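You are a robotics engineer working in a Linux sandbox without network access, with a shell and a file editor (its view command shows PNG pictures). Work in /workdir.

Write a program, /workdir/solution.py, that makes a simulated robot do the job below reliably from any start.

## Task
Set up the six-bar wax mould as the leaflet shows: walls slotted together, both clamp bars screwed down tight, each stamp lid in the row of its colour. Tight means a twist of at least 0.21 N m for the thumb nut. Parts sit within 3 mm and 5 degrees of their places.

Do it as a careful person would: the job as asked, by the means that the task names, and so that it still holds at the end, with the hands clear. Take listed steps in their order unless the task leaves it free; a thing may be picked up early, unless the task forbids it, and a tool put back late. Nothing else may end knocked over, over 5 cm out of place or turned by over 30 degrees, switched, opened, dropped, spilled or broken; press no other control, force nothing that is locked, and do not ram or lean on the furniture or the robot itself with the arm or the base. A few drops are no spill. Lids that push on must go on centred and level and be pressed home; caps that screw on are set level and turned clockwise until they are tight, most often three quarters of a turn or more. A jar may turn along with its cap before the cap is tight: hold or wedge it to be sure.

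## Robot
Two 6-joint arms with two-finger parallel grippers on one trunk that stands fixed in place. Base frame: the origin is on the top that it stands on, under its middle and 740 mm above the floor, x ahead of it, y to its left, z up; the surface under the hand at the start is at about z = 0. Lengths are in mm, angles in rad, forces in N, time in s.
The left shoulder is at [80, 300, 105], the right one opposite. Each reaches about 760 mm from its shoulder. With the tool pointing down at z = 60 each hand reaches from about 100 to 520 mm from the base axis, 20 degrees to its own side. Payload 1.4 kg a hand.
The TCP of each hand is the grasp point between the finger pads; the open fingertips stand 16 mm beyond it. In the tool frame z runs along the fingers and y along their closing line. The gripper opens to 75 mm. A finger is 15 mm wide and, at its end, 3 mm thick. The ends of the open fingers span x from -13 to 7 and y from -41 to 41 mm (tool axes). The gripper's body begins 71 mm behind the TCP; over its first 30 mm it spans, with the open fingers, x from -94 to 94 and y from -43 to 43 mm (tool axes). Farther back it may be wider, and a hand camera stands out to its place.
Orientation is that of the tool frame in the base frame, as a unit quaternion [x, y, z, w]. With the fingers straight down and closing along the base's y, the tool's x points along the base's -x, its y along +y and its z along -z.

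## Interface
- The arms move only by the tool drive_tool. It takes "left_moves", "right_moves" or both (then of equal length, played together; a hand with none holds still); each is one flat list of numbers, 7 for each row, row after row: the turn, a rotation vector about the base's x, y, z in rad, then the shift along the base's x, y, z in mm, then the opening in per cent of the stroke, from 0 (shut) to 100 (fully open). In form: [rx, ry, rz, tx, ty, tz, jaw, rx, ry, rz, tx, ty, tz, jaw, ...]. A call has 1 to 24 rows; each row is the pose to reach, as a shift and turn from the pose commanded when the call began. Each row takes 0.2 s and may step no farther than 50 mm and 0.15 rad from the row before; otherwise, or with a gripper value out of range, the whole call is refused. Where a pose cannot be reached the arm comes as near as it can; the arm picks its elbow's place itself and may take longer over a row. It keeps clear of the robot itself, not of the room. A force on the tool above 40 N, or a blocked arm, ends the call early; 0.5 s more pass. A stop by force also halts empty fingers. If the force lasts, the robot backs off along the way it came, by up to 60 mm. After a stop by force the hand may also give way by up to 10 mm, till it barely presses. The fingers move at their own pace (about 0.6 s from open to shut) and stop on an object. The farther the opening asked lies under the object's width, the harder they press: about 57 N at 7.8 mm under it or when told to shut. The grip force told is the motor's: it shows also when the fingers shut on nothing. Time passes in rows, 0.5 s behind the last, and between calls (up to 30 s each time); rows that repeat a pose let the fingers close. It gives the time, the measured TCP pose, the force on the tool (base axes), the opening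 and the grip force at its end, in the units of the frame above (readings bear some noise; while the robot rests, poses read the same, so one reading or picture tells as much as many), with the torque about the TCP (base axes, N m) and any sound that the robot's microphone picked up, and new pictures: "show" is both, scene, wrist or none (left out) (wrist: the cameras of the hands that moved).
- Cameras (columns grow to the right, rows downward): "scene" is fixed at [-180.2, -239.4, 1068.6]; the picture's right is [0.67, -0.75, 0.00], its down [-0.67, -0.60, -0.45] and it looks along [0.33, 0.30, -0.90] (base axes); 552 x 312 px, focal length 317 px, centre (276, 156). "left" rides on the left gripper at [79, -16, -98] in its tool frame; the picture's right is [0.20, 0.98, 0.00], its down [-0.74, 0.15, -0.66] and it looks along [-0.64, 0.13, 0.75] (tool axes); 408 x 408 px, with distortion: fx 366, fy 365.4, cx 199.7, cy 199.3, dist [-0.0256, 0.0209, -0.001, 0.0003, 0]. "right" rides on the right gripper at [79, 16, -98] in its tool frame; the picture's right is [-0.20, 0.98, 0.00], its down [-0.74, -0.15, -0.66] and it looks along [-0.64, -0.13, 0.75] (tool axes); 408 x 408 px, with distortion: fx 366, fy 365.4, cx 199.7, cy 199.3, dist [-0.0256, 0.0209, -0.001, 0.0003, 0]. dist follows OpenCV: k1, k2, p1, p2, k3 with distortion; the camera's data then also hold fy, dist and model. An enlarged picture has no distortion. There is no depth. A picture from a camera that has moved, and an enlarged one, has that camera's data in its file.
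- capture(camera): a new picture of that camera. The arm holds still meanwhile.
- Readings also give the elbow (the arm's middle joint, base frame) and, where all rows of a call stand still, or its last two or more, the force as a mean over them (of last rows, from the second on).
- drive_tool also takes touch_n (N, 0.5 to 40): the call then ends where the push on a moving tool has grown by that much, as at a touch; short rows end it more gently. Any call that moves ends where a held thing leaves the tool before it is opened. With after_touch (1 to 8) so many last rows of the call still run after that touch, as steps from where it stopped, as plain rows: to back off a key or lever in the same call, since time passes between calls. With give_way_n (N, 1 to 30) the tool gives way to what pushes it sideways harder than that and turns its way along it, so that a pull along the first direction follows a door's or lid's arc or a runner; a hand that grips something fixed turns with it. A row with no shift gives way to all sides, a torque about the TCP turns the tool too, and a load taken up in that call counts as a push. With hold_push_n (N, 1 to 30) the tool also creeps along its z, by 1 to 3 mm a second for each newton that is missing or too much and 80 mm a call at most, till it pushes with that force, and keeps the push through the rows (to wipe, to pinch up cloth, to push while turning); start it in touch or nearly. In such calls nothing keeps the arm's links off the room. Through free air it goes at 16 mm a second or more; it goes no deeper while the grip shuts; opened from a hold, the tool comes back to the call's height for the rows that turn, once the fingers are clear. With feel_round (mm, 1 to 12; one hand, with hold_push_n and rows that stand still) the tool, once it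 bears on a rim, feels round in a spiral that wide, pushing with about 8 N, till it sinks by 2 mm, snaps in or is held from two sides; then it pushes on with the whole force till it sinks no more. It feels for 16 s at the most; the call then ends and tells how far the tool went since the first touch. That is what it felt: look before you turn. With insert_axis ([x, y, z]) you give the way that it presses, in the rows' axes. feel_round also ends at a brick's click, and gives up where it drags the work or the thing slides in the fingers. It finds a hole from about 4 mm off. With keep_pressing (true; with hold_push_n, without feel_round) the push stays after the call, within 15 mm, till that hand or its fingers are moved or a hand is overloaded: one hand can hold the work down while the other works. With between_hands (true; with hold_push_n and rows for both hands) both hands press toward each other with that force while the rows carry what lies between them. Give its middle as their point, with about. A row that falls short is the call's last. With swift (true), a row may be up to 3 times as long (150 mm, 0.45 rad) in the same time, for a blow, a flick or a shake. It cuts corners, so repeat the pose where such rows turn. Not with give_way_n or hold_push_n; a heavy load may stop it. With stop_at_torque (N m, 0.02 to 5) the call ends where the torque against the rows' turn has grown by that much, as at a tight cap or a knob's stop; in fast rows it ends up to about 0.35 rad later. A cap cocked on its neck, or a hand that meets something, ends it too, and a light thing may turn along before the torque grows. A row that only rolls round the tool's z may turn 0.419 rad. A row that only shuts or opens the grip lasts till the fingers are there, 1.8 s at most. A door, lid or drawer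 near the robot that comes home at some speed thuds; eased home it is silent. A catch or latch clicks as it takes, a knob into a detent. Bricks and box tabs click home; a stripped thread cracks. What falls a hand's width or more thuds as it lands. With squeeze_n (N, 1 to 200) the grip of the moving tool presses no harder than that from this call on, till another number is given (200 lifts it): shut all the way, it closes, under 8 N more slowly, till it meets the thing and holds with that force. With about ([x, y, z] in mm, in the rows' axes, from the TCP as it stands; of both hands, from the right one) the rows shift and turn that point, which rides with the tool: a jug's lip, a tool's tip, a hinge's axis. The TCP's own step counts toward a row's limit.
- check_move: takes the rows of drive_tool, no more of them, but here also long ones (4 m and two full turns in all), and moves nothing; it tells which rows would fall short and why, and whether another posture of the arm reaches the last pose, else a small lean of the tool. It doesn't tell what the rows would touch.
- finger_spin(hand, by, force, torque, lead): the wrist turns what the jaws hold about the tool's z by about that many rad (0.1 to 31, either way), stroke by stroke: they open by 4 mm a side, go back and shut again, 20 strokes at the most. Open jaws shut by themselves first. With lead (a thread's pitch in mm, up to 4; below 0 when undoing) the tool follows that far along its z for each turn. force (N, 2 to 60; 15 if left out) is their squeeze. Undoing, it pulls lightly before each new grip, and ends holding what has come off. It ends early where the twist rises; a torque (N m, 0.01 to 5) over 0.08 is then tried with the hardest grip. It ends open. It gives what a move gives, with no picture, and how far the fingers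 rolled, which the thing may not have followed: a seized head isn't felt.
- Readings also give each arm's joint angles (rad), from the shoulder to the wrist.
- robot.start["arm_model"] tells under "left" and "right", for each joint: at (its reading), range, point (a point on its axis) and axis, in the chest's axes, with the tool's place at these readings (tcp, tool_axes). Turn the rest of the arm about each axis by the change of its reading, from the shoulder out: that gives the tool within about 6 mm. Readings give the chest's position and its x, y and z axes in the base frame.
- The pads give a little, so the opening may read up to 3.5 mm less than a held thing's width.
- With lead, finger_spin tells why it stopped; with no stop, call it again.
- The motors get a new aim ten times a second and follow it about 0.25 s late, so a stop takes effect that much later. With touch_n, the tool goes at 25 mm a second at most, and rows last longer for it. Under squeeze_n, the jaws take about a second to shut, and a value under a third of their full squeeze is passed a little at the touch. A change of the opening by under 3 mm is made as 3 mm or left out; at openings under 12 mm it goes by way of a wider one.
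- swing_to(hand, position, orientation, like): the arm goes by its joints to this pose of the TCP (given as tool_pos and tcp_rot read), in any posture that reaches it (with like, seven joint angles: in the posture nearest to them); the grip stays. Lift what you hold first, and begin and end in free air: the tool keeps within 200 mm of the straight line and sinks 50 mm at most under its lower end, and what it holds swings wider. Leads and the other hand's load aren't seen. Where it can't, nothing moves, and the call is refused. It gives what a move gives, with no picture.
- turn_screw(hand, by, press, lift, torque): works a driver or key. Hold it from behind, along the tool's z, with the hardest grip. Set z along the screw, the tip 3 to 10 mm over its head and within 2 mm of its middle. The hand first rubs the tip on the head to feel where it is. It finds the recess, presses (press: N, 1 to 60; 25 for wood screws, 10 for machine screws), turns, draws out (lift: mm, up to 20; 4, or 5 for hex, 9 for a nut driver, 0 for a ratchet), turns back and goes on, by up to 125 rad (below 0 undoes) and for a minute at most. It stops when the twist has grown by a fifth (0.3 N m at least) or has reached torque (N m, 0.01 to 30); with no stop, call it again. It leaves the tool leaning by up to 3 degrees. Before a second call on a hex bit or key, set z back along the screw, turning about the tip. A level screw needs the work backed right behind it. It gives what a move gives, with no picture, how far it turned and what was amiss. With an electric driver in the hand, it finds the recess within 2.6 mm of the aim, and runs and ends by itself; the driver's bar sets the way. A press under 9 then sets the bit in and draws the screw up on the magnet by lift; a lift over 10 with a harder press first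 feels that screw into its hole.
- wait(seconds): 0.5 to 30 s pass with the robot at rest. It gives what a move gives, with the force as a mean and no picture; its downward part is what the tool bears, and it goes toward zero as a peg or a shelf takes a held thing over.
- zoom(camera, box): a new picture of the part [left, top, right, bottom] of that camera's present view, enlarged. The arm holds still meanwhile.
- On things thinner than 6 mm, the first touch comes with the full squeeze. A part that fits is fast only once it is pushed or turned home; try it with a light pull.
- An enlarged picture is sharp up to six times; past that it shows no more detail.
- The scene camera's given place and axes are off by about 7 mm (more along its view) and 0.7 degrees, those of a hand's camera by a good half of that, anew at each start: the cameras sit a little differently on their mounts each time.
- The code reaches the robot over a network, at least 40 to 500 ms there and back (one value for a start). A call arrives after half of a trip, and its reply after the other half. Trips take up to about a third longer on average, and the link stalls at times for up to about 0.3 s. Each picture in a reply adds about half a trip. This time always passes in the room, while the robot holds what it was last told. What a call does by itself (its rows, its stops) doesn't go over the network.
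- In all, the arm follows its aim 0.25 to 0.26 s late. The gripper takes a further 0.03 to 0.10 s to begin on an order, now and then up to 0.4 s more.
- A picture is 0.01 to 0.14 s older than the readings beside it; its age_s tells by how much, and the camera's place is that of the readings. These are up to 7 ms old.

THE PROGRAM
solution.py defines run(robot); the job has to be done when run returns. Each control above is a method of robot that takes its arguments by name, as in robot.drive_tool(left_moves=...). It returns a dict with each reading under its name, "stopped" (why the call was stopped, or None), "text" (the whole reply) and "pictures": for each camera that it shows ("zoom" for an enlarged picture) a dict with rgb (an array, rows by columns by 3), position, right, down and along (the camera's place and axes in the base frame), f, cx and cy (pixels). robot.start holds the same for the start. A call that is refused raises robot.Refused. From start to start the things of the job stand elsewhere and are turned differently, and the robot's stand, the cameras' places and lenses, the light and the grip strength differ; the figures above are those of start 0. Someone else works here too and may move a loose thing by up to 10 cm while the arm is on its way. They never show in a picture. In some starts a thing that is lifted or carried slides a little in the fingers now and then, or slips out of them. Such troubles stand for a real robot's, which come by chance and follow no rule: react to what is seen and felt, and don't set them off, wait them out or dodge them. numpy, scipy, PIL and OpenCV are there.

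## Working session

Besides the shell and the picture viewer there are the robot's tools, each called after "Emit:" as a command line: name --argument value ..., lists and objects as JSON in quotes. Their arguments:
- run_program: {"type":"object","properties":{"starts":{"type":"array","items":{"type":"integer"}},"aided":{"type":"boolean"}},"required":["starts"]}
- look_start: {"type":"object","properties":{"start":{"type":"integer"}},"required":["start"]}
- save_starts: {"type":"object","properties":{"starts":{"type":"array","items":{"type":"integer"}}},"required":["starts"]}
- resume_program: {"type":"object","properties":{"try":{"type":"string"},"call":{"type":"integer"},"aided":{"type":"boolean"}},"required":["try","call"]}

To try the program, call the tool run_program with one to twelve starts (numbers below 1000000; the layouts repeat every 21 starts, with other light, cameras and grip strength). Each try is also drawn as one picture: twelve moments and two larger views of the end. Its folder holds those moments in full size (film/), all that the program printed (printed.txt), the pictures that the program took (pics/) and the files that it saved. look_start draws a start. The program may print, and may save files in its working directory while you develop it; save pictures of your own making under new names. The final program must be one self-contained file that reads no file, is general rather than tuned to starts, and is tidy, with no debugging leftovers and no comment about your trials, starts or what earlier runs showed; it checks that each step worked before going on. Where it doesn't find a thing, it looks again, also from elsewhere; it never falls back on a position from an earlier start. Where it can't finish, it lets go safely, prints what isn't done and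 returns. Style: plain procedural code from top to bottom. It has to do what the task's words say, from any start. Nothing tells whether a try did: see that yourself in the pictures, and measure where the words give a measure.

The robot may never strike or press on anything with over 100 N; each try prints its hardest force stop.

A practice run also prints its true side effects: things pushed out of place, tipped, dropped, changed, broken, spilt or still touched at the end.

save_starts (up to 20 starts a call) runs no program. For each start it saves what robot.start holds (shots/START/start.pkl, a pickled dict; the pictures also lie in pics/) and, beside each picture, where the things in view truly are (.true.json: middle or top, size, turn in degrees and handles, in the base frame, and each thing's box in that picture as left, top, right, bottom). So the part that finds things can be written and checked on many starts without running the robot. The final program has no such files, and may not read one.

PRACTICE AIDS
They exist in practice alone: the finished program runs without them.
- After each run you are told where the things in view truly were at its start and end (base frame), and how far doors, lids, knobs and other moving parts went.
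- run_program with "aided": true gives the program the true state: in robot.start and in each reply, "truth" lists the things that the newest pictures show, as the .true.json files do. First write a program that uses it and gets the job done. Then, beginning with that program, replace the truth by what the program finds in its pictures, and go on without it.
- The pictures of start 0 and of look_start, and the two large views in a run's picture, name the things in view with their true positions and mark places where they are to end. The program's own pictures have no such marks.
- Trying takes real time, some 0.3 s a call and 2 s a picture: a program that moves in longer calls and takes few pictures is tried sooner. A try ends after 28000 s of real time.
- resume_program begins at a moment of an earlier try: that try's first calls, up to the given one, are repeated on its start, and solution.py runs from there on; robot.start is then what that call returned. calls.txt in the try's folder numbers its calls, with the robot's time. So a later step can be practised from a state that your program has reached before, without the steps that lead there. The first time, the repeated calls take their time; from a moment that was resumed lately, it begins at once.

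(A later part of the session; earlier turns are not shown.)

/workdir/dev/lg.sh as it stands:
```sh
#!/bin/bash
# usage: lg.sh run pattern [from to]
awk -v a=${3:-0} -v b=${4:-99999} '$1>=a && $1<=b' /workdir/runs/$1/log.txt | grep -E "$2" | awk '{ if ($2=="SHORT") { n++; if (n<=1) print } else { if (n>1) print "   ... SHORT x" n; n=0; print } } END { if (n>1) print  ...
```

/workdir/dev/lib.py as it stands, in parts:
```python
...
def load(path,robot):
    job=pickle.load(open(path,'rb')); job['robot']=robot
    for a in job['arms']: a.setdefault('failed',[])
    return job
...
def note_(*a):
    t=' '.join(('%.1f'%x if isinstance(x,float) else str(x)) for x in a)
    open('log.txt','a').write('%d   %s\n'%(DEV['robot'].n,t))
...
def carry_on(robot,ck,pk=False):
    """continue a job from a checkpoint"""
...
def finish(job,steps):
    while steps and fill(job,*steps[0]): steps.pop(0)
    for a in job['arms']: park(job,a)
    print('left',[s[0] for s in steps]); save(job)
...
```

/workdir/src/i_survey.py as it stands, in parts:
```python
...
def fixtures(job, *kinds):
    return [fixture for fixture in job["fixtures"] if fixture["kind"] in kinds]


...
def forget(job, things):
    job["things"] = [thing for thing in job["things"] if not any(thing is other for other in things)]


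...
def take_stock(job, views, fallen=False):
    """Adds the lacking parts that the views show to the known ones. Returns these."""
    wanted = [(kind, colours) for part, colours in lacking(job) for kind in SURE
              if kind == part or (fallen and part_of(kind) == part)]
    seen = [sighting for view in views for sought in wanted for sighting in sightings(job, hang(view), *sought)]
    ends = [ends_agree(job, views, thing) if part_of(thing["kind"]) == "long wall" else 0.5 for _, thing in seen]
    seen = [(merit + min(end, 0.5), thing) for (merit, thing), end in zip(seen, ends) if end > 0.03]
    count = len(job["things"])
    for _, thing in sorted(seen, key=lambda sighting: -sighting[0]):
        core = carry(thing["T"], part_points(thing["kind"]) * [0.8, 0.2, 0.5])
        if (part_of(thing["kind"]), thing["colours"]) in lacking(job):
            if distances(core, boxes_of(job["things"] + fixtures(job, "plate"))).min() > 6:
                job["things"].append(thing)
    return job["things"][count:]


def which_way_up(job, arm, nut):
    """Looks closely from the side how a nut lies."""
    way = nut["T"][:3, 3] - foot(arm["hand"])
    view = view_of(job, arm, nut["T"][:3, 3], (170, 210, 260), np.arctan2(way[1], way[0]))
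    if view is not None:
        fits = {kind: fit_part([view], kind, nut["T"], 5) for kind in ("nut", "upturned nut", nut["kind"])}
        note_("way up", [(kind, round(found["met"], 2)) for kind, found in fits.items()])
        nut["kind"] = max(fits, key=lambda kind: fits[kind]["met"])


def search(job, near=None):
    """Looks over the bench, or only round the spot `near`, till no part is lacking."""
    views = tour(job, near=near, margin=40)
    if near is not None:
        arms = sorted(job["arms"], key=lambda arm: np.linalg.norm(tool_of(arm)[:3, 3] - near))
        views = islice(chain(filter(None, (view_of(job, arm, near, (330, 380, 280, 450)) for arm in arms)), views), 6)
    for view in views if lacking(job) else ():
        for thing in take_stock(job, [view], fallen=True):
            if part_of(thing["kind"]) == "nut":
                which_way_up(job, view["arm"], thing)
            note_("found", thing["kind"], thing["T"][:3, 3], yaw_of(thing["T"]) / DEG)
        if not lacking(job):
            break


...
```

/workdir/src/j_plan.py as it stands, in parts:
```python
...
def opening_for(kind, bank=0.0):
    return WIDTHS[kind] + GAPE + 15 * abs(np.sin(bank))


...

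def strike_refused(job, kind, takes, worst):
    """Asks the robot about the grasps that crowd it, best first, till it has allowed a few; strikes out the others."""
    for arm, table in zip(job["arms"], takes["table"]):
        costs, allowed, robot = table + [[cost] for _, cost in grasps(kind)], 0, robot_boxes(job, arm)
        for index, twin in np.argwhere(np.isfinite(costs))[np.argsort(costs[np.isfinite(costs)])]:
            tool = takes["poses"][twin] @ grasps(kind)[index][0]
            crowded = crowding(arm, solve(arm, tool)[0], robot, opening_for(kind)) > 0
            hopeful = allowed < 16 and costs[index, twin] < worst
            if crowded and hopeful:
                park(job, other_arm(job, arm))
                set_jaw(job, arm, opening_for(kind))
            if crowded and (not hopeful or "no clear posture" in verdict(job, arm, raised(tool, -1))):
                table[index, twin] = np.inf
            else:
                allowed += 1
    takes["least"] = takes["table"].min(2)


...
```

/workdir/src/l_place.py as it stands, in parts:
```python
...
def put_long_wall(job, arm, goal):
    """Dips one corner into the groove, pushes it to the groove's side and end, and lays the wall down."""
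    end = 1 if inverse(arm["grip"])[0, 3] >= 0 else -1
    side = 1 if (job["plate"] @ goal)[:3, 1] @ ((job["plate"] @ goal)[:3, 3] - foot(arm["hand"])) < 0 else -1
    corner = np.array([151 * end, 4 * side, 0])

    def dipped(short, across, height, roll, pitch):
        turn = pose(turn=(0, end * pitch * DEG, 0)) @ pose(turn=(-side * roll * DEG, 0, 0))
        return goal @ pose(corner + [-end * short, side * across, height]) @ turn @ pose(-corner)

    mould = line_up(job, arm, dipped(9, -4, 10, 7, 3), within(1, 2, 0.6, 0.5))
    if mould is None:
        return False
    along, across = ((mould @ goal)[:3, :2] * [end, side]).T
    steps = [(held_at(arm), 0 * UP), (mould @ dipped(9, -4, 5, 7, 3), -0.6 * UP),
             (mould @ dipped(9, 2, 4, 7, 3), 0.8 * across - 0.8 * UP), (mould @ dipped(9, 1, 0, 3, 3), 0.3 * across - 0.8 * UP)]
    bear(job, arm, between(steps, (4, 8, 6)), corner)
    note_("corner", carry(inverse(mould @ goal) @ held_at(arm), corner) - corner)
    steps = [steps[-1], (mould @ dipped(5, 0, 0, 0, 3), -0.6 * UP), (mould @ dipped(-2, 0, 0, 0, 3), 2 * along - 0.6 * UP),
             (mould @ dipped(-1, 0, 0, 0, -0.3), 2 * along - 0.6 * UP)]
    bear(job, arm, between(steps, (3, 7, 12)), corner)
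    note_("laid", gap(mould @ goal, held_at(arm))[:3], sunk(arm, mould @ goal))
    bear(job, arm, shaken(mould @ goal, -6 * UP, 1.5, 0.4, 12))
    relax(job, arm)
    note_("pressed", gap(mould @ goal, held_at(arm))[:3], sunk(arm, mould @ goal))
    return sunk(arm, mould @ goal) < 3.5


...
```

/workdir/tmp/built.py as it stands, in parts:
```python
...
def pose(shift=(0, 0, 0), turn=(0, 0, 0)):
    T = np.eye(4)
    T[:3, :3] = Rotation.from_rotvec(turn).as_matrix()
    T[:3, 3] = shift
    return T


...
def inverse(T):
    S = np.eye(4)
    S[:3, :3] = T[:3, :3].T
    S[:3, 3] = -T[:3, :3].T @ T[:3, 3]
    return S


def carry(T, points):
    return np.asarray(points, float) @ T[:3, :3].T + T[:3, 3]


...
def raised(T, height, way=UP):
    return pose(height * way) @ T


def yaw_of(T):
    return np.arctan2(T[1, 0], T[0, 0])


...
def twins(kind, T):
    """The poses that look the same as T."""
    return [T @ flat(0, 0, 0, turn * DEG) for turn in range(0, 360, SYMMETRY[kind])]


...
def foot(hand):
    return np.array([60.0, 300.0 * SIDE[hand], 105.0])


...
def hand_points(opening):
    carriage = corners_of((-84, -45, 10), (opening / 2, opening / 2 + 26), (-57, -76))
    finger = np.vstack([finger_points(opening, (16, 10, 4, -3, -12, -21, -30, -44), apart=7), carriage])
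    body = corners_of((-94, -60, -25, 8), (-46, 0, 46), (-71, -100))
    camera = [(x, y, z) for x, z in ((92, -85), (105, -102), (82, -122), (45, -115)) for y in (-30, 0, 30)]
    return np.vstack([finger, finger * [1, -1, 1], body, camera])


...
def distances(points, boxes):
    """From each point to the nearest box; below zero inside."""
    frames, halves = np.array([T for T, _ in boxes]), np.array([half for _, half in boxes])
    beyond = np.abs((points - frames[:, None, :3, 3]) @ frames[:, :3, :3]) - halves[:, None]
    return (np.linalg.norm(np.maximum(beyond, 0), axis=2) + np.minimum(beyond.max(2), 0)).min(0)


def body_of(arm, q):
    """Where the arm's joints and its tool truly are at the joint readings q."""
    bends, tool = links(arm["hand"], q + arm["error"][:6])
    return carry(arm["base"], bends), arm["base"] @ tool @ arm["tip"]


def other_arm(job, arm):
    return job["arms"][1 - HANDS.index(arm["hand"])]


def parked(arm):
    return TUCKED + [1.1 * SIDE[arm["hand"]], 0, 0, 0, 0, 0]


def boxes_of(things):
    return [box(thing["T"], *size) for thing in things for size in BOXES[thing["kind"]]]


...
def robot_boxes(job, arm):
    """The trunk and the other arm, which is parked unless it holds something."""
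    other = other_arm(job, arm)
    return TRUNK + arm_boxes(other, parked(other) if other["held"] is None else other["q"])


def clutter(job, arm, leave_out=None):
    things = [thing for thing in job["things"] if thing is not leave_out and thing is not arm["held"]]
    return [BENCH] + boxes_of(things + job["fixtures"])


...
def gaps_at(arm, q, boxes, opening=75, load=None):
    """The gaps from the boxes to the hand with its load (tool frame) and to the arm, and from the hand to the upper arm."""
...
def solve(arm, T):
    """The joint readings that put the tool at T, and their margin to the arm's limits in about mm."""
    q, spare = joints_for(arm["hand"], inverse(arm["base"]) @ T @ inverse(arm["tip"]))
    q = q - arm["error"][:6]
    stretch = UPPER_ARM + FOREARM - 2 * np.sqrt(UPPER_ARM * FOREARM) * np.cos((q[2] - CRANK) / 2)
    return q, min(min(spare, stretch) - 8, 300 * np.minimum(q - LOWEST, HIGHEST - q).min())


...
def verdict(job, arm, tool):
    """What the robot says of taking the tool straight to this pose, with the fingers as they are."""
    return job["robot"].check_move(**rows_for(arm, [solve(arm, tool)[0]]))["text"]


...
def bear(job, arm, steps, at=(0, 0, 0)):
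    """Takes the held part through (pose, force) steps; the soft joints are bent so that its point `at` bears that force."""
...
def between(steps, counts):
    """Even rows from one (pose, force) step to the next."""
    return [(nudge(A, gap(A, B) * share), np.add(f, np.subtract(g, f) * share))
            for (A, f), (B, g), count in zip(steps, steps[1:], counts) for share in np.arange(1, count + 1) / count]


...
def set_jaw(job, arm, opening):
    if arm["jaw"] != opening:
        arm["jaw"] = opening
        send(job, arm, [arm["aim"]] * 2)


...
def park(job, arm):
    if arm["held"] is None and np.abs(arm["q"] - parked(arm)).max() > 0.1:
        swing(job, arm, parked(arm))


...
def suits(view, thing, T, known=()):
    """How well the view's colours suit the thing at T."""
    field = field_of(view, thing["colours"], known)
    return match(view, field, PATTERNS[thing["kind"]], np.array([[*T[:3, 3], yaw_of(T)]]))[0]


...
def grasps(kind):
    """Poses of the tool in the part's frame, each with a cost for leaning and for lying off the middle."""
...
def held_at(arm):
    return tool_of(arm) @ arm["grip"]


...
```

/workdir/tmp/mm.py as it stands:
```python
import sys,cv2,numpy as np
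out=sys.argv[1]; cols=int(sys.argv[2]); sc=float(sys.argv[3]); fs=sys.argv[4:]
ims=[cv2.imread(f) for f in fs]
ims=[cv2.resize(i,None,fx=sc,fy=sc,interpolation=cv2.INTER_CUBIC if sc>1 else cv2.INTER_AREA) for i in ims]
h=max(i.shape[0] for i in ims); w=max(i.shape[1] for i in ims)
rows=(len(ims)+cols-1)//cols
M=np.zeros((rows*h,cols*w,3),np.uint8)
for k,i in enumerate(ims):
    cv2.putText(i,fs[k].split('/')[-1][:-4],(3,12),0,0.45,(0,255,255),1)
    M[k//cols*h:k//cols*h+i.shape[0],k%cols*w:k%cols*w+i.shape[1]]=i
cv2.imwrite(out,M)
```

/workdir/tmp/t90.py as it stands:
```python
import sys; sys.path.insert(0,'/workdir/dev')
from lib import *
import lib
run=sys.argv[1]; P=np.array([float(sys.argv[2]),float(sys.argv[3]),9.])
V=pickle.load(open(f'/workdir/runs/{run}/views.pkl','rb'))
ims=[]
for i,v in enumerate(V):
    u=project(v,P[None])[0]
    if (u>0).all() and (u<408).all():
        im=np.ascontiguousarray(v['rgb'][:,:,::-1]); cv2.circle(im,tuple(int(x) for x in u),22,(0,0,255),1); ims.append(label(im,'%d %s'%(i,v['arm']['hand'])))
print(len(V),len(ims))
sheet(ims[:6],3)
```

```bash
cd /workdir; for s in 117 118 119 120 121 122 123 124 125 132 127 128; do echo -n "$s: F$(grep -c FORCE runs/056_start$s/log.txt) N$(grep -c NOPATH runs/056_start$s/log.txt) S$(grep -c SHORT runs/056_start$s/log.txt) B$(grep -c BARRED runs/056_start$s/log.txt) A$(grep -c again runs/056_start$s/log.txt) dabs $(grep -c dab runs/056_start$s/log.txt)| "; grep sweep runs/056_start$s/log.txt | sed 's/.*sweep//' | awk '{printf "%s/%s/%s..%s ", $1,$3,$5,$NF}'; echo; done; P="MOVE|OUTCOME|found|BARRED|NOPATH|gripped|SHORT|sweep|way up|again|rim|survey"; echo 125; W=140 dev/lg.sh 056_start125 "$P" 0 1000 | grep -E "nut|survey" | sed 's/np.float64//g'; echo 123;  W=140 dev/lg.sh 056_start123 "$P" 660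 1420 | sed 's/np.float64//g'
```

```text
117: F0 N0 S1 B0 A0 dabs 40| 95/2326/0.2..0.75] 120/2222/0.3..0.87] 
118: F0 N0 S0 B1 A0 dabs 17| 120/2206/0.7..0.74] 120/2244/0.4..0.74] 
119: F0 N0 S6 B0 A0 dabs 32| 90/2206/0.1..0.73] 120/2206/0.8..0.76] 
120: F0 N0 S0 B0 A0 dabs 69| 120/2268/0.3..0.75] 120/2244/0.4..0.55] 
121: F0 N0 S3 B1 A0 dabs 23| 85/2110/0.1..0.75] 120/2236/0.6..0.76] 
122: F0 N0 S3 B0 A0 dabs 17| 120/2244/0.5..0.74] 120/2236/0.4..0.69] 
123: F0 N0 S14 B3 A1 dabs 13| 120/2280/0.3..0.81] 120/2260/0.3..0.66] 
124: F0 N0 S6 B0 A0 dabs 26| 120/2252/0.4..0.74] 120/2334/0.2..0.68] 
125: F0 N0 S1 B0 A0 dabs 32| 90/2208/0.1..0.79] 120/2222/0.5..0.74] 
132: F0 N0 S0 B0 A0 dabs 17| 95/2350/0.1..0.79] 120/2274/0.5..0.77] 
127: F0 N0 S0 B0 A0 dabs 23| 95/2320/0.2..0.74] 120/2198/0.7..0.74] 
128: F0 N0 S2 B0 A0 dabs 24| 120/2252/0.4..0.76] 120/2266/0.5..0.78] 
125
177   survey views 54 lacking [('nut', ('brass', 'wood', 'light', 'orange'))] [('orange', 'red'), ('green',), ('blue',)]
185   way up [('nut', (0.13)), ('upturned nut', (0.16))]
185   found upturned nut [  93.68 -155.12    0.  ] 31.1
509   MOVE nut [127. -67.] -> [78.  0.]  cost 2.5 left spot -5 tilt 25 bank 0 head 267 t 334
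836   MOVE upturned nut [  94. -155.] -> [-78.   0.]  cost 5.2 left spot -7 tilt 40 bank 0 head 256 t 575
848   way up [('nut', (0.92)), ('upturned nut', (0.73))]
848   found nut [ 156.06 -143.98    0.  ] -46.7
852   MOVE nut [ 156. -144.] -> [-78.   0.]  cost 0.8 right spot -4 tilt 15 bank 0 head 13 t 589
876   way up [('nut', (0.84)), ('upturned nut', (0.62))]
876   found nut [ 153.8  -146.12    0.  ] -39.6
880   MOVE nut [ 154. -146.] -> [-78.   0.]  cost 0.8 left spot -2 tilt -0 bank 0 head 170 t 613
123
660   sweep 120 turned 2280 twists 0.3 [0.02 0.05 0.04 0.11 0.2  0.23 0.26 0.35 0.41 0.55 0.44 0.28 0.07 0.81]
663   OUTCOME True [([479.0, 300.0, 58.0], 109.0, 0)]
704   MOVE nut [149. 308.] -> [-78.   0.]  cost 7.3 left spot 2 tilt -25 bank 0 head 72 t 620
708   BARRED
708   OUTCOME False []
727   MOVE nut [147. 307.] -> [-78.   0.]  cost 11.4 left spot 1 tilt -15 bank -10 head 309 t 634
733   BARRED
733   OUTCOME False []
904   way up [('nut', (0.34)), ('upturned nut', (0.34)), ('rolled nut', (0.7))]
904   found rolled nut [562.57 504.76   0.  ] 83.3
989   found nut [149.46 307.54   0.  ] 56.4
1039   MOVE nut [149. 308.] -> [-78.   0.]  cost 10.6 left spot 1 tilt -15 bank 10 head 59 t 967
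1046   SHORT None [('left ', "row 3 (row 3: the arm would meet the robot's body; short by 7.0 mm and 0.0 rad)")] [ 0.42 -0.34  2.48  1.24 -0
   ... SHORT x13
1062   OUTCOME False []
1096   MOVE nut [146. 307.] -> [-78.   0.]  cost 11.8 left spot 2 tilt -25 bank -10 head 292 t 990
1102   BARRED
1102   OUTCOME False []
1143   MOVE nut [147. 308.] -> [-78.   0.]  cost 13.9 left spot 5 tilt -39 bank 10 head 80 t 1013
1162   OUTCOME False []
1204   MOVE nut [147. 308.] -> [-78.   0.]  cost 13.2 left spot 4 tilt -34 bank 10 head 63 t 1040
1217   gripped 27.9
1227   OUTCOME False []
1227   MOVE nut [138. 598.] -> [-78.   0.]  cost 0.3 left spot -2 tilt -0 bank -0 head 165 t 1063
1239   gripped 26.5
1253   rim 0.9
1361   sweep 120 turned 2260 twists 0.3 [0.04 0.06 0.07 0.07 0.09 0.11 0.11 0.13 0.21 0.26 0.32 0.44 0.52 0.66]
1364   OUTCOME True []
1364   MOVE lid [136. 125.] -> [ 31.5 -90. ]  cost 0.4 left spot 2 tilt 5 bank 0 head 220 t 1224
1376   gripped 16.8
1391   rim -1.5
1400   OUTCOME True [([433.0, 211.0, 54.0], 90.0, 0)]
1400   MOVE lid [230. -16.] -> [31.5  0. ]  cost 0.4 left spot -2 tilt 5 bank 0 head 6 t 1261
1415   gripped 16.8
```

```bash
cd /workdir; P="MOVE|OUTCOME|found|BARRED|NOPATH|gripped|SHORT|sweep|way up|again|rim|survey"; echo 118;  W=140 dev/lg.sh 056_start118 "$P" 660 1700 | sed 's/np.float64//g'; echo 119; W=140 dev/lg.sh 056_start119 "$P|seen|pressed" 300 420;  W=140 dev/lg.sh 056_start119 "$P" 930 1100
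```

```text
118
660   MOVE bar [149. 161.] -> [-78.   0.]  cost 1.8 left spot 15 tilt -15 bank 0 head 274 t 291
673   gripped 19.4
688   rim -2.5
700   OUTCOME True [([274.0, 149.0, 44.0], 90.0, 0)]
710   MOVE nut [132. -27.] -> [78.  0.]  cost 0.7 left spot -3 tilt 10 bank 0 head 283 t 349
719   OUTCOME False []
725   MOVE nut [130. -28.] -> [78.  0.]  cost 0.8 left spot -4 tilt 15 bank 0 head 268 t 369
729   OUTCOME None []
737   way up [('nut', (0.93)), ('upturned nut', (0.65))]
737   found nut [127.53  28.29   0.  ] -1.9
761   MOVE nut [128.  28.] -> [78.  0.]  cost 0.8 left spot -3 tilt 10 bank 0 head 268 t 396
774   gripped 25.2
788   rim 0.2
893   sweep 120 turned 2206 twists 0.7 [0.05 0.09 0.12 0.11 0.04 0.05 0.07 0.06 0.06 0.05 0.12 0.44 0.58 0.74]
896   OUTCOME True []
1201   MOVE nut [ 33. 153.] -> [-78.   0.]  cost 2.8 left spot 0 tilt -10 bank 0 head 321 t 623
1205   BARRED
1205   OUTCOME False []
1545   MOVE nut [ 32. 156.] -> [-78.   0.]  cost 3.3 left spot -1 tilt -5 bank 0 head 201 t 698
1559   gripped 26.7
1571   rim 1.3
1677   sweep 120 turned 2244 twists 0.4 [ 0.06  0.02 -0.    0.    0.02 -0.01 -0.    0.02  0.08  0.3   0.4   0.18  0.58  0.74]
1680   OUTCOME True [([273.0, 150.0, 59.0], -66.0, 0)]
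1680   MOVE lid [ 196. -122.] -> [ 31.5 -90. ]  cost 0.8 left spot 1 tilt -5 bank 0 head 194 t 901
1694   gripped 16.8
119
316   found short wall [377.04 357.07   4.  ] 0.1
316   MOVE long wall [376. 211.] -> [63.  0.]  cost 2.0 left spot -30 tilt 25 bank 0 head 360 t -0
332   gripped 7.3
345   pressed [-1.12  1.75  6.19] 7.5
361   pressed [ 0.71 -1.56  3.6 ] 5.7
374   pressed [ 0.82 -2.88  2.25] 4.9
384   OUTCOME False []
384   MOVE long wall [202. 585.] -> [63.  0.]  cost 2.2 left spot -30 tilt 25 bank -0 head 29 t 91
399   gripped 7.3
413   pressed [0.27 6.95 3.54] 6.2
1007   MOVE nut [76. 40.] -> [-78.   0.]  cost 4.7 right spot -2 tilt -0 bank 0 head 343 t 704
1018   SHORT None [('right ', "row 4 (row 4: the arm would meet the robot's body; short by 5.0 mm and 0.0 rad)")] [ 1.44  0.3   1.89  0.9   
   ... SHORT x6
1026   OUTCOME False []
```

```bash
cd /workdir; W=120 dev/lg.sh 056_start119 "." 316 470 | grep -v sighting;  awk '$1>=332 && $1<=440' runs/056_start119/fits.txt | cut -c1-110; ls runs/056_start123/fits | grep ^0904 | tr '\n' ' '; python3 tmp/t90.py 056_start125 156 -144; cp tmp/a.png tmp/b.png
```

```text
316   found short wall [377.04 357.07   4.  ] 0.1
316   MOVE long wall [376. 211.] -> [63.  0.]  cost 2.0 left spot -30 tilt 25 bank 0 head 360 t -0
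332   gripped 7.3
342   corner [11.3  -6.38  0.99]
343   laid [-0.81  2.55  7.74] 9.3
345   pressed [-1.12  1.75  6.19] 7.5
358   corner [ 9.26  1.24 -2.3 ]
359   laid [0.95 0.37 3.57] 6.7
361   pressed [ 0.71 -1.56  3.6 ] 5.7
371   corner [ 9.16  1.2  -3.1 ]
372   laid [ 0.83 -0.55  0.64] 3.1
374   pressed [ 0.82 -2.88  2.25] 4.9
384   OUTCOME False []
384   MOVE long wall [202. 585.] -> [63.  0.]  cost 2.2 left spot -30 tilt 25 bank -0 head 29 t 91
399   gripped 7.3
410   corner [ 8.21 -8.29  4.38]
411   laid [-0.39 13.83  5.59] 10.2
413   pressed [0.27 6.95 3.54] 6.2
422   corner [ 7.79 -4.6   3.55]
423   laid [2.84 8.58 6.49] 7.7
425   pressed [3.82 4.59 5.53] 5.6
434   corner [ 5.81 -9.42  3.7 ]
435   laid [1.92 3.55 0.22] 1.6
437   pressed [ 0.75  2.11 -0.61] 0.3
443   seen 0.99 1.00 203 [-0.34  0.37 -0.07] top -0.0
443   OUTCOME True [([464.0, 0.0, 27.0], -90.0, 0)]
443   MOVE long wall [377. 284.] -> [0. 0.]  cost 0.8 left spot -15 tilt 10 bank 0 head 360 t 158
457   gripped 7.7
467   corner [ 7.43 -5.61  2.55]
468   laid [-0.61 12.81  2.87] 7.8
470   pressed [-0.1   7.57  1.54] 4.4
337 long wall met 0.85 n 139 off 2.0 x 0.44 [-0.69  0.62  0.65] [ 0.02  0.3  -0.08]
337 plate met 0.93 n 301 off 2.1 x 0.88 [-0.61 -1.77  1.2 ] [-1.14  0.62 -0.39]
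340 long wall met 0.88 n 138 off 3.4 x 0.56 [-0.69 -1.97 -1.21] [ 0.3  -0.3  -0.38]
340 plate met 0.95 n 268 off 1.5 x 0.93 [ 0.85 -0.21  1.43] [-0.27  0.1  -0.07]
349 long wall met 0.85 n 141 off 3.9 x 0.54 [-0.68  1.27  1.81] [ 1.21 -0.23  0.24]
349 plate met 0.97 n 278 off 0.7 x 0.95 [-0.34  0.48  0.22] [-0.14  0.01 -0.11]
352 long wall met 0.85 n 134 off 4.7 x 0.60 [-0.39 -2.39 -2.27] [-1.66 -0.24 -0.44]
352 plate met 0.95 n 251 off 0.7 x 0.92 [0.55 0.43 0.14] [-0.12 -0.02 -0.06]
365 long wall met 0.86 n 129 off 2.5 x 0.64 [-0.46 -1.84 -0.63] [-1.    0.05 -0.12]
365 plate met 0.95 n 304 off 0.8 x 0.93 [0.06 0.74 0.6 ] [-0.06  0.02 -0.04]
368 long wall met 0.91 n 125 off 1.3 x 0.80 [-0.42 -0.54 -0.1 ] [-0.02 -0.09 -0.16]
368 plate met 0.95 n 258 off 0.7 x 0.92 [-0.13 -0.23  0.56] [-0.1  -0.03 -0.1 ]
379 long wall met 0.88 n 128 off 1.6 x 0.72 [ 0.81 -0.05 -0.44] [ 0.24 -0.14 -0.19]
388 long wall met 0.98 n 82 off 1.4 x 0.98 [-6.31 -3.17 -0.38] [ 0.02 -0.05  0.6 ]
392 long wall met 0.95 n 130 off 1.5 x 0.96 [ 1.56 -0.62 -1.38] [ 0.11 -0.01 -0.32]
397 long wall met 0.95 n 143 off 1.6 x 0.82 [-0.62  1.36 -0.02] [ 0.23 -0.1   0.37]
404 long wall met 0.95 n 133 off 1.7 x 0.84 [ 0.   -0.49  0.78] [-0.38  0.36  0.25]
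404 plate met 0.95 n 261 off 1.1 x 0.92 [ 0.34  0.91 -0.88] [ 0.    0.   -0.04]
407 long wall met 0.96 n 135 off 0.8 x 0.93 [ 0.08  0.09 -0.2 ] [0.08 0.13 0.2 ]
407 plate met 0.95 n 277 off 0.4 x 0.94 [ 0.14  0.15 -0.03] [-0.03  0.03  0.09]
417 long wall met 0.91 n 137 off 2.3 x 0.64 [-0.33  1.33  0.77] [0.07 0.48 0.04]
417 plate met 0.92 n 303 off 0.9 x 0.87 [-0.61  0.56  0.13] [-0.07  0.16  0.06]
420 long wall met 0.97 n 137 off 1.4 x 0.97 [ 0.08 -1.05 -0.34] [-0.44  0.1   0.13]
420 plate met 0.94 n 254 off 0.9 x 0.92 [ 0.81 -0.47  0.2 ] [-0.06 -0.09  0.09]
429 long wall met 0.98 n 136 off 1.1 x 0.98 [-0.16  0.5   0.18] [0.13 0.27 0.09]
429 plate met 0.96 n 301 off 0.8 x 0.94 [-0.5   0.08 -0.16] [-0.11  0.09 -0.11]
432 long wall met 0.93 n 135 off 1.4 x 0.79 [ 0.08 -0.9  -0.07] [-0.5   0.15  0.19]
432 plate met 0.96 n 261 off 0.6 x 0.95 [0.18 0.39 0.18] [-0.06  0.05  0.08]
0904_822_nut.jpg 0904_823_upturnednut.jpg 0904_824_rollednut.jpg 54 2
```

```bash
cd /workdir; python3 - <<'E'
import glob,re,numpy as np
R=[]
for f in sorted(glob.glob('runs/05[06]_*/log.txt')):
    L=open(f).read().split('\n')
    for i,l in enumerate(L):
        if ' corner ' in l:
            c=[float(x) for x in re.findall(r'-?\d+\.?\d*',l.split('corner')[1])]
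            p=next(x for x in L[i:] if 'pressed' in x); m=next(x for x in L[i::-1] if 'MOVE' in x)
            R.append((c[2],c[1],float(p.split()[-1]),f.split('start')[1][:3],m.split('->')[1].split('cost')[0].strip(),m.split('spot')[1].split('bank')[0]))
R.sort()
print(len(R))
print('in:',np.round([r[0] for r in R if r[0]<0.5],1))
print('sunk',np.round([r[2] for r in R if r[0]<0.5],1))
print('y',np.round([r[1] for r in R if r[0]<0.5],1))
for r in R:
    if r[0]>=0.5: print(r)
E
```

```text
86
in: [-4.3 -3.3 -3.1 -3.1 -3.  -3.  -2.8 -2.8 -2.4 -2.3 -2.3 -2.3 -2.2 -2.2
 -2.1 -2.  -1.9 -1.9 -1.8 -1.8 -1.8 -1.8 -1.7 -1.7 -1.5 -1.5 -1.5 -1.4
 -1.3 -1.2 -1.2 -1.1 -1.1 -1.1 -1.1 -1.  -1.  -1.  -0.9 -0.9 -0.8 -0.8
 -0.7 -0.7 -0.6 -0.5 -0.5 -0.4 -0.4 -0.3 -0.3 -0.2 -0.   0.1  0.1  0.2
  0.3  0.4]
sunk [-0.   2.1  4.9 -1.3  0.3 -2.  -1.7 -0.2 -0.5 -0.3  5.7 -0.1 -0.  -0.7
  0.3 -0.6 -1.1  1.6 -0.2 -0.7  0.9 -1.4 -1.3 -1.1 -1.  -0.6  0.1 -0.9
  0.5 -0.7  0.4  0.2  0.6 -0.6 -0.3  0.5  0.2 -0.6  0.8 -0.2  0.3 -0.4
  0.3 -0.3 -0.1  0.6 -0.6 -0.   0.5 -0.7  0.5 -0.2 -0.7  0.3  1.  -0.5
  0.6 -0.4]
y [ 1.   0.8  1.2 -0.3  1.   0.4 -0.6  0.8 -0.6  0.4  1.2  0.9 -1.   0.6
  0.4  1.6  0.7  1.1  0.4  0.8 -0.5 -0.1  0.7  0.6  0.1 -0.7 -0.1  1.
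 -0.2 -0.6  1.  -0.7  0.4 -0.7 -0.9  7.   1.1 -0.6  0.4  0.8  0.1 -0.9
 -2.1 -0.1  0.6  1.5  0.4 -1.1  0.3 -0.9 -1.   0.4  0.6  0.3 -0.4 -0.4
  0.7 -1.3]
(0.63, 0.04, 0.8, '128', '[0. 0.]', ' -2 tilt 5 ')
(0.79, 0.36, 0.6, '108', '[63.  0.]', ' 22 tilt 10 ')
(0.99, -6.38, 7.5, '119', '[63.  0.]', ' -30 tilt 25 ')
(2.05, -4.51, 6.4, '117', '[-63.   0.]', ' 23 tilt 5 ')
(2.3, -7.83, 0.9, '132', '[63.  0.]', ' -30 tilt 25 ')
(2.42, -1.62, 1.4, '112', '[-63.   0.]', ' 23 tilt 5 ')
(2.45, -7.65, -2.1, '127', '[0. 0.]', ' -15 tilt 10 ')
(2.55, -5.61, 4.4, '119', '[0. 0.]', ' -15 tilt 10 ')
(2.58, -6.63, -0.2, '114', '[0. 0.]', ' -15 tilt 10 ')
(2.7, -6.25, -0.0, '125', '[63.  0.]', ' -30 tilt 25 ')
(3.09, -8.13, 0.7, '114', '[63.  0.]', ' -30 tilt 25 ')
(3.12, -8.4, -1.5, '111', '[0. 0.]', ' -15 tilt 10 ')
(3.15, -1.97, -1.4, '117', '[0. 0.]', ' -15 tilt 10 ')
(3.2, -8.3, -0.1, '121', '[0. 0.]', ' -15 tilt 10 ')
(3.2, -6.51, -0.4, '111', '[63.  0.]', ' -30 tilt 25 ')
(3.27, -9.27, 4.2, '121', '[63.  0.]', ' -30 tilt 25 ')
(3.37, -6.33, 3.4, '116', '[63.  0.]', ' -30 tilt 25 ')
(3.45, -5.75, -2.0, '119', '[0. 0.]', ' -15 tilt 10 ')
(3.55, -4.6, 5.6, '119', '[63.  0.]', ' -30 tilt 25 ')
(3.57, 0.86, 0.9, '122', '[63.  0.]', ' 22 tilt 10 ')
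(3.66, -6.14, -0.7, '106', '[0. 0.]', ' -15 tilt 10 ')
(3.66, 5.16, 4.7, '105', '[63.  0.]', ' 24 tilt -0 ')
(3.7, -9.42, 0.3, '119', '[63.  0.]', ' -30 tilt 25 ')
(3.74, -9.44, 6.4, '124', '[0. 0.]', ' -1 tilt -0 ')
(4.02, -8.65, 5.4, '132', '[0. 0.]', ' -15 tilt 10 ')
(4.16, -5.11, -0.2, '125', '[0. 0.]', ' -15 tilt 10 ')
(4.38, -8.29, 6.2, '119', '[63.  0.]', ' -30 tilt 25 ')
(5.41, -3.55, 8.9, '110', '[-63.   0.]', ' 23 tilt 5 ')
```

```bash
cd /workdir; python3 tmp/mm.py tmp/c.png 2 0.7 runs/056_start123/fits/0904_824_rollednut.jpg $(ls runs/056_start125/fits/0185_*upturnednut.jpg | tail -1); python3 - <<'E'
import cv2,numpy as np
a=cv2.imread('/workdir/tmp/b.png'); c=cv2.imread('/workdir/tmp/c.png'); w=max(a.shape[1],c.shape[1])
cv2.imwrite('/workdir/tmp/a.png',np.vstack([np.pad(i,((0,0),(0,w-i.shape[1]),(0,0))) for i in (a,c)]))
E
```

```text
(no output)
```

View /workdir/tmp/a.png

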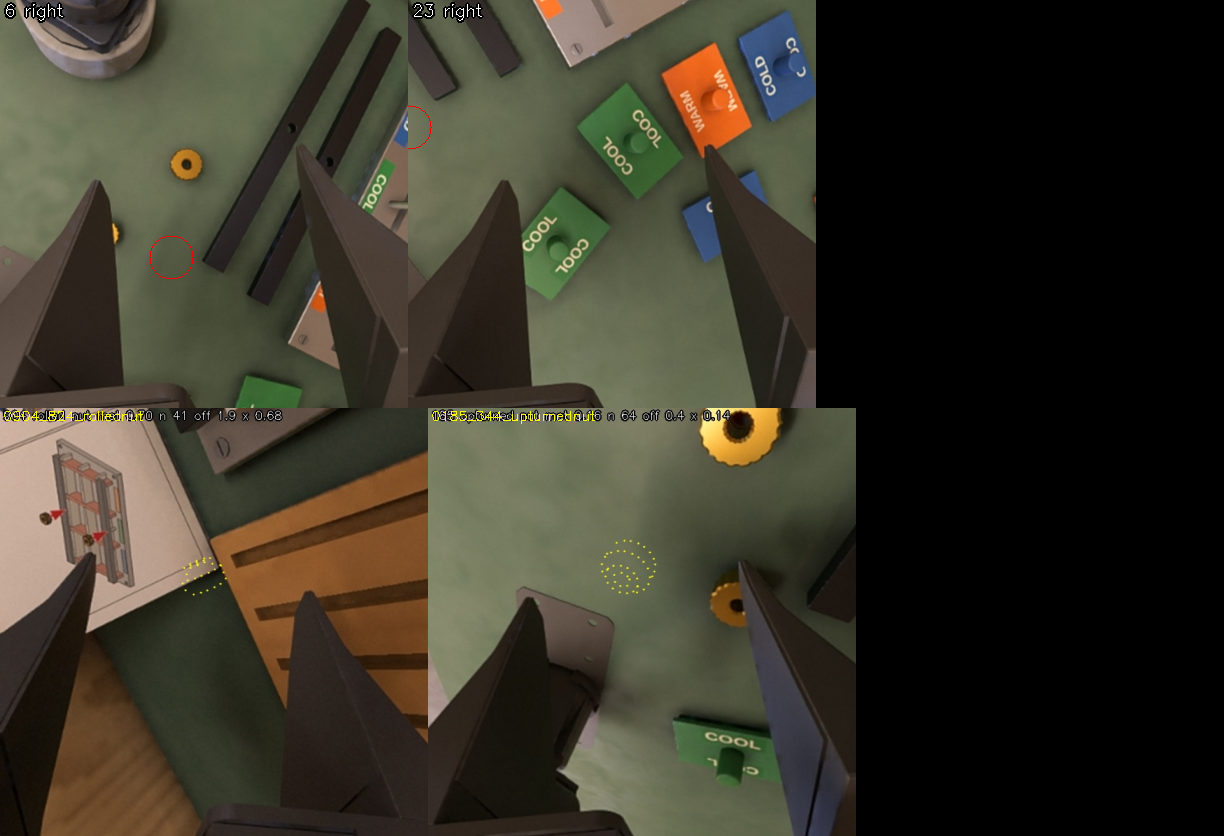

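```bash
cd /workdir; cat > tmp/t94.py <<'E'
import sys; sys.path.insert(0,'/workdir/dev')
from lib import *
import lib
# suit values in close views
for f in sorted(glob.glob('/workdir/runs/05[125]_start115/fits/*.pkl')):
    d=pickle.load(open(f,'rb')); v=d['view']
    if isinstance(d['model'],str) and 'nut' in d['model'] and d['r']['met']>0.7 and int(f.split('/')[-1][:4]) in (186,253,314,261,181,218,266,317):
        print(f[-30:],d['model'],'%.2f %.2f'%(d['r']['met'],suits(v,{'kind':d['model'],'colours':LOOKS['nut'][0]},d['r']['T'])))
job=pickle.load(open('/workdir/runs/056_start123/ck_704.pkl','rb'))
nut=[t for t in job['things'] if t['kind']=='nut' and not t['set']][0]; print(nut['T'][:3,3])
print([(t['kind'],t['T'][:2,3].round()) for t in job['things'] if not t['set']])
arm=job['arms'][1]; around=clutter(job,arm,nut),robot_boxes(job,arm); R=[]
for g,c in grasps('nut'):
    for T in twins('nut',nut['T']):
        tool=T@g; q,sp=solve(arm,tool)
        if sp>-25: R.append((round(sp),round(solve(arm,raised(tool,32))[1]),round(np.arcsin(-g[2,0])/DEG),round((yaw_of(tool)/DEG+180)%360),gaps_at(arm,q,around[0],37).round(),gaps_at(arm,q,around[1],37).round()))
for r in sorted(R,key=lambda r:-r[0])[:14]: print(r)
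E
python3 tmp/t94.py
```

```text
051_start115/fits/0261_044.pkl nut 0.89 0.80
052_start115/fits/0186_013.pkl rolled nut 0.75 0.38
052_start115/fits/0253_028.pkl rolled nut 0.91 0.60
052_start115/fits/0314_037.pkl nut 0.91 0.80
052_start115/fits/0314_038.pkl upturned nut 0.73 0.80
052_start115/fits/0314_039.pkl nut 0.91 0.80
055_start115/fits/0181_011.pkl rolled nut 0.84 0.65
055_start115/fits/0218_023.pkl nut 0.72 0.86
055_start115/fits/0218_024.pkl upturned nut 0.84 0.85
055_start115/fits/0218_025.pkl nut 0.72 0.86
055_start115/fits/0253_029.pkl upturned nut 0.86 0.28
055_start115/fits/0266_038.pkl rolled nut 0.74 0.52
055_start115/fits/0314_043.pkl nut 1.00 1.00
055_start115/fits/0317_057.pkl nut 0.86 0.71
055_start115/fits/0317_059.pkl nut 0.86 0.71
[148.58 308.5    0.  ]
[('lid', array([230., -16.])), ('lid', array([ 353., -157.])), ('lid', array([512., -18.])), ('lid', array([ 232., -166.])), ('lid', array([136., 125.])), ('lid', array([645., -58.])), ('nut', array([149., 308.]))]
(40, 31, 45, 87, array([  6.,  85., 271.]), array([-28., -23., 271.]))
(38, 30, 45, 72, array([  5.,  85., 268.]), array([-32., -30., 268.]))
(31, 23, 45, 102, array([  5.,  85., 261.]), array([-30., -13., 261.]))
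(27, 18, 45, 57, array([  5.,  85., 257.]), array([-32., -36., 257.]))
(19, 10, 40, 87, array([  6.,  89., 241.]), array([-30., -29., 241.]))
(18, 9, 40, 72, array([  5.,  89., 238.]), array([-30., -39., 238.]))
(13, 4, 45, 117, array([  6.,  85., 245.]), array([-26.,  -2., 245.]))
(12, 3, 40, 102, array([  6.,  89., 230.]), array([-32., -18., 230.]))
(7, -2, 40, 57, array([  6.,  89., 225.]), array([-35., -45., 225.]))
(5, -4, 45, 42, array([  5.,  85., 236.]), array([-40., -48., 236.]))
(-2, -12, 35, 87, array([  6.,  93., 199.]), array([-30., -30., 199.]))
(-3, -13, 35, 72, array([  5.,  93., 194.]), array([-31., -38., 194.]))
(-5, -14, 40, 117, array([  6.,  89., 205.]), array([-33.,  -8., 205.]))
(-8, -18, 35, 102, array([  5.,  92., 169.]), array([-34., -21., 169.]))
```

```bash
cd /workdir; cat >> tmp/t94.py <<'E'
print('---')
g=[g for g,c in grasps('nut') if round(np.arcsin(-g[2,0])/DEG)==45][0]
for T in twins('nut',nut['T']):
    tool=T@g
    if round((yaw_of(tool)/DEG+180)%360) in (87,117):
        q,_=solve(arm,tool); P=carry(tool,hand_points(37)); print(q,body_of(arm,q)[0])
        for k,b in enumerate(around[1]):
            d=distances(P,[b])
            if d.min()<15: print(k,b[0][:3,3],b[1],d.min().round(),P[d.argmin()],hand_points(37)[d.argmin()])
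print(job['arms'][0]['held'], parked(job['arms'][0]), body_of(job['arms'][0],parked(job['arms'][0]))[0])
E
python3 tmp/t94.py | sed -n '/---/,$p'
```

```text
---
[1.42 0.89 1.11 0.34 0.06 0.11] [[  64.91 -284.13  106.7 ]
 [  97.15  -80.02  271.  ]
 [ 135.7   164.28  221.45]
 [ 143.83  215.8   168.96]]
2 [ 60. 300.  80.] [42. 44. 80.] -1.0 [100.56 271.    89.15] [-25.  46. -71.]
3 [ 60. 300.  25.] [42. 65. 25.] 5.0 [101.28 256.09  54.5 ] [ 10.   44.5 -57. ]
4 [ 60. 300.  15.] [42. 85. 15.] 14.0 [114.33 275.94  36.82] [  8.   32.5 -30. ]
10 [ 82.19 307.89 230.67] [ 45.   45.  154.5] -28.0 [102.03 299.24 158.45] [ -94.   46. -100.]
[1.34 1.04 0.81 0.63 0.46 0.58] [[  66.52 -284.46  106.7 ]
 [ 120.58  -62.42  238.88]
 [ 180.22  182.43  227.94]
 [ 190.81  225.84  168.96]]
2 [ 60. 300.  80.] [42. 44. 80.] 2.0 [103.58 295.48 137.94] [-94.  46. -71.]
10 [ 82.19 307.89 230.67] [ 45.   45.  154.5] -26.0 [103.64 298.68 120.97] [-84.   44.5 -57. ]
None [ 1.1 -0.1  1.5  1.3  0.   0. ] [[ 88.27 319.67  99.34]
 [ 76.1  296.11 362.  ]
 [181.97 501.31 463.55]
 [194.09 524.81 394.44]]
```

```bash
cd /workdir; python3 - <<'E'
import sys; sys.path.insert(0,'dev'); from ed import sub
sub('i_survey.py','''def which_way_up(job, arm, nut):
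    """Looks closely from the side how a nut lies."""''','''def check_nut(job, arm, nut):
    """Looks closely from the side how a nut lies, and forgets it if it isn't there."""''')
sub('i_survey.py','''        nut["kind"] = max(fits, key=lambda kind: fits[kind]["met"])
''','''        nut["kind"] = max(fits, key=lambda kind: fits[kind]["met"])
        if fits[nut["kind"]]["met"] < 0.65 or suits(view, nut, fits[nut["kind"]]["T"]) < 0.3:
            forget(job, [nut])
''')
sub('i_survey.py','which_way_up(job, view','check_nut(job, view')
sub('i_survey.py','''boxes_of(job["things"] + fixtures(job, "plate"))).min() > 6''','''boxes_of(job["things"] + fixtures(job, "plate", "leaflet"))).min() > 6''')
sub('l_place.py','''    steps = [(held_at(arm), 0 * UP), (mould @ dipped(9, -4, 5, 7, 3), -0.6 * UP),
             (mould @ dipped(9, 2, 4, 7, 3), 0.8 * across - 0.8 * UP), (mould @ dipped(9, 1, 0, 3, 3), 0.3 * across - 0.8 * UP)]
    bear(job, arm, between(steps, (4, 8, 6)), corner)
    note_("corner", carry(inverse(mould @ goal) @ held_at(arm), corner) - corner)
''','''    for height in (2.5, 1, -0.5):
        steps = [(held_at(arm), 0 * UP), (mould @ dipped(9, -4, 10, 7, 3), 0 * UP),
                 (mould @ dipped(9, -4, height + 1, 7, 3), -0.6 * UP),
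                 (mould @ dipped(9, 2, height, 7, 3), 0.8 * across - 0.8 * UP),
                 (mould @ dipped(9, 1, 0, 3, 3), 0.3 * across - 0.8 * UP)]
        bear(job, arm, between(steps, (5, 5, 8, 6)), corner)
        note_("corner", carry(inverse(mould @ goal) @ held_at(arm), corner) - corner)
        if (carry(held_at(arm), corner) - carry(mould @ goal, corner))[2] < 1.8:
            break
''')
sub('j_plan.py','''            if crowded and (not hopeful or "no clear posture" in verdict(job, arm, raised(tool, -1))):
                table[index, twin] = np.inf
            else:
                allowed += 1
''','''            if crowded:
                table[index, twin] += squeeze(job, arm, tool) if hopeful else np.inf
            allowed += np.isfinite(table[index, twin])
''')
sub('j_plan.py','''def strike_refused(''','''def squeeze(job, arm, tool):
    """A cost for a pose that the robot only just allows so near to itself; infinite if it doesn't."""
    inward = min((place - tool[:3, 3] for place in (foot(arm["hand"]), 0 * UP)), key=lambda way: np.linalg.norm(way[:2]))
    inward = inward * [1, 1, 0] / np.linalg.norm(inward[:2])
    cost = np.inf
    for margin, price in ((0, 6), (3, 3), (6, 0)):
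        if "no clear posture" in verdict(job, arm, pose(margin * inward - UP) @ tool):
            break
        cost = price
    return cost


def strike_refused(''')
E
grep -n "def strike_refused" -A 18 src/j_plan.py; cat > solution.py <<'E'
import sys; sys.path.insert(0,'/workdir/dev'); import lib, numpy as np
def run(robot):
    job,steps=lib.carry_on(robot,'056_start123/ck_704.pkl',True)
    job['robot'].limit=704+700
    lib.finish(job,steps[:1])
E
```

```text
81:def strike_refused(job, kind, takes, worst):
82-    """Asks the robot about the grasps that crowd it, best first, till it has allowed a few; strikes out the others."""
83-    for arm, table in zip(job["arms"], takes["table"]):
84-        costs, allowed, robot = table + [[cost] for _, cost in grasps(kind)], 0, robot_boxes(job, arm)
85-        for index, twin in np.argwhere(np.isfinite(costs))[np.argsort(costs[np.isfinite(costs)])]:
86-            tool = takes["poses"][twin] @ grasps(kind)[index][0]
87-            crowded = crowding(arm, solve(arm, tool)[0], robot, opening_for(kind)) > 0
88-            hopeful = allowed < 16 and costs[index, twin] < worst
89-            if crowded and hopeful:
90-                park(job, other_arm(job, arm))
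91-                set_jaw(job, arm, opening_for(kind))
92-            if crowded:
93-                table[index, twin] += squeeze(job, arm, tool) if hopeful else np.inf
94-            allowed += np.isfinite(table[index, twin])
95-    takes["least"] = takes["table"].min(2)
96-
97-
98-def taking(job, thing, worst):
99-    """The efforts of taking the thing; where that is hard, the hand may lean across a nut or a wall on the bench."""
```

```bash
cd /workdir; python3 - <<'E'
import sys; sys.path.insert(0,'dev'); from ed import sub
sub('j_plan.py','''            if crowded and hopeful:
                park(job, other_arm(job, arm))
                set_jaw(job, arm, opening_for(kind))
            if crowded:
                table[index, twin] += squeeze(job, arm, tool) if hopeful else np.inf
            allowed += np.isfinite(table[index, twin])
''','''            extra = np.inf if crowded else 0
            if crowded and hopeful:
                park(job, other_arm(job, arm))
                set_jaw(job, arm, opening_for(kind))
                extra = squeeze(job, arm, tool)
            table[index, twin] += extra
            allowed += 1 / (1 + extra)
''')
E
```

```text
(no output)
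```

Emit:
resume_program --try "056_start123" --call 704 --aided true

```text
start 123: the program ran to its end; ended at 1843 s after 466 calls; force stops 0; side effects: none; picture: runs/057_start123/film.png
truly, at the start (base frame, mm): long mould wall middle [376.0, 512.0, 21.0], turned 0.0 degrees; long mould wall middle [376.0, 548.0, 21.0], turned 0.0 degrees; long mould wall middle [376.0, 584.0, 21.0], turned 0.0 degrees; short mould wall middle [376.0, 620.0, 18.0], turned 0.0 degrees; short mould wall middle [464.0, 842.0, 14.0], turned 131.0 degrees; short mould wall middle [376.0, 692.0, 18.0], turned 0.0 degrees; short mould wall middle [376.0, 728.0, 18.0], turned 0.0 degrees; clamp bar middle [126.0, 467.0, 6.0], turned -175.0 degrees; clamp bar middle [254.0, 237.0, 6.0], turned 95.0 degrees; stamp lid middle [511.0, -16.0, 16.0], turned 6.0 degrees; stamp lid middle [231.0, -161.0, 16.0], turned -156.0 degrees; stamp lid middle [353.0, -154.0, 16.0], turned -73.0 degrees; stamp lid middle [230.0, -13.0, 16.0], turned -38.0 degrees; stamp lid middle [134.0, 126.0, 16.0], turned -109.0 degrees; stamp lid middle [644.0, -59.0, 16.0], turned 139.0 degrees; thumb nut middle [339.0, 25.0, 9.0], turned 130.0 degrees
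truly, at the end (base frame, mm): long mould wall middle [464.0, 300.0, 27.0], turned -90.0 degrees; long mould wall middle [401.0, 300.0, 27.0], turned -90.0 degrees; long mould wall middle [338.0, 300.0, 27.0], turned 90.0 degrees; short mould wall middle [401.0, 165.0, 30.0], turned 0.0 degrees; short mould wall middle [401.0, 435.0, 30.0], turned 180.0 degrees; short mould wall middle [401.0, 255.0, 30.0], turned 0.0 degrees; short mould wall middle [401.0, 345.0, 30.0], turned 0.0 degrees; clamp bar middle [323.0, 301.0, 44.0], turned -90.0 degrees; clamp bar middle [479.0, 300.0, 44.0], turned -90.0 degrees; stamp lid middle [511.0, -16.0, 16.0], turned 6.0 degrees; stamp lid middle [231.0, -161.0, 16.0], turned -156.0 degrees; stamp lid middle [353.0, -154.0, 16.0], turned -73.0 degrees; stamp lid middle [230.0, -13.0, 16.0], turned -38.0 degrees; stamp lid middle [134.0, 126.0, 16.0], turned -109.0 degrees; stamp lid middle [644.0, -59.0, 16.0], turned 139.0 degrees; thumb nut middle [479.0, 300.0, 58.0], turned 109.0 degrees
827 nut outcome False []
934 nut outcome False []
1032 nut outcome False []
left []
```

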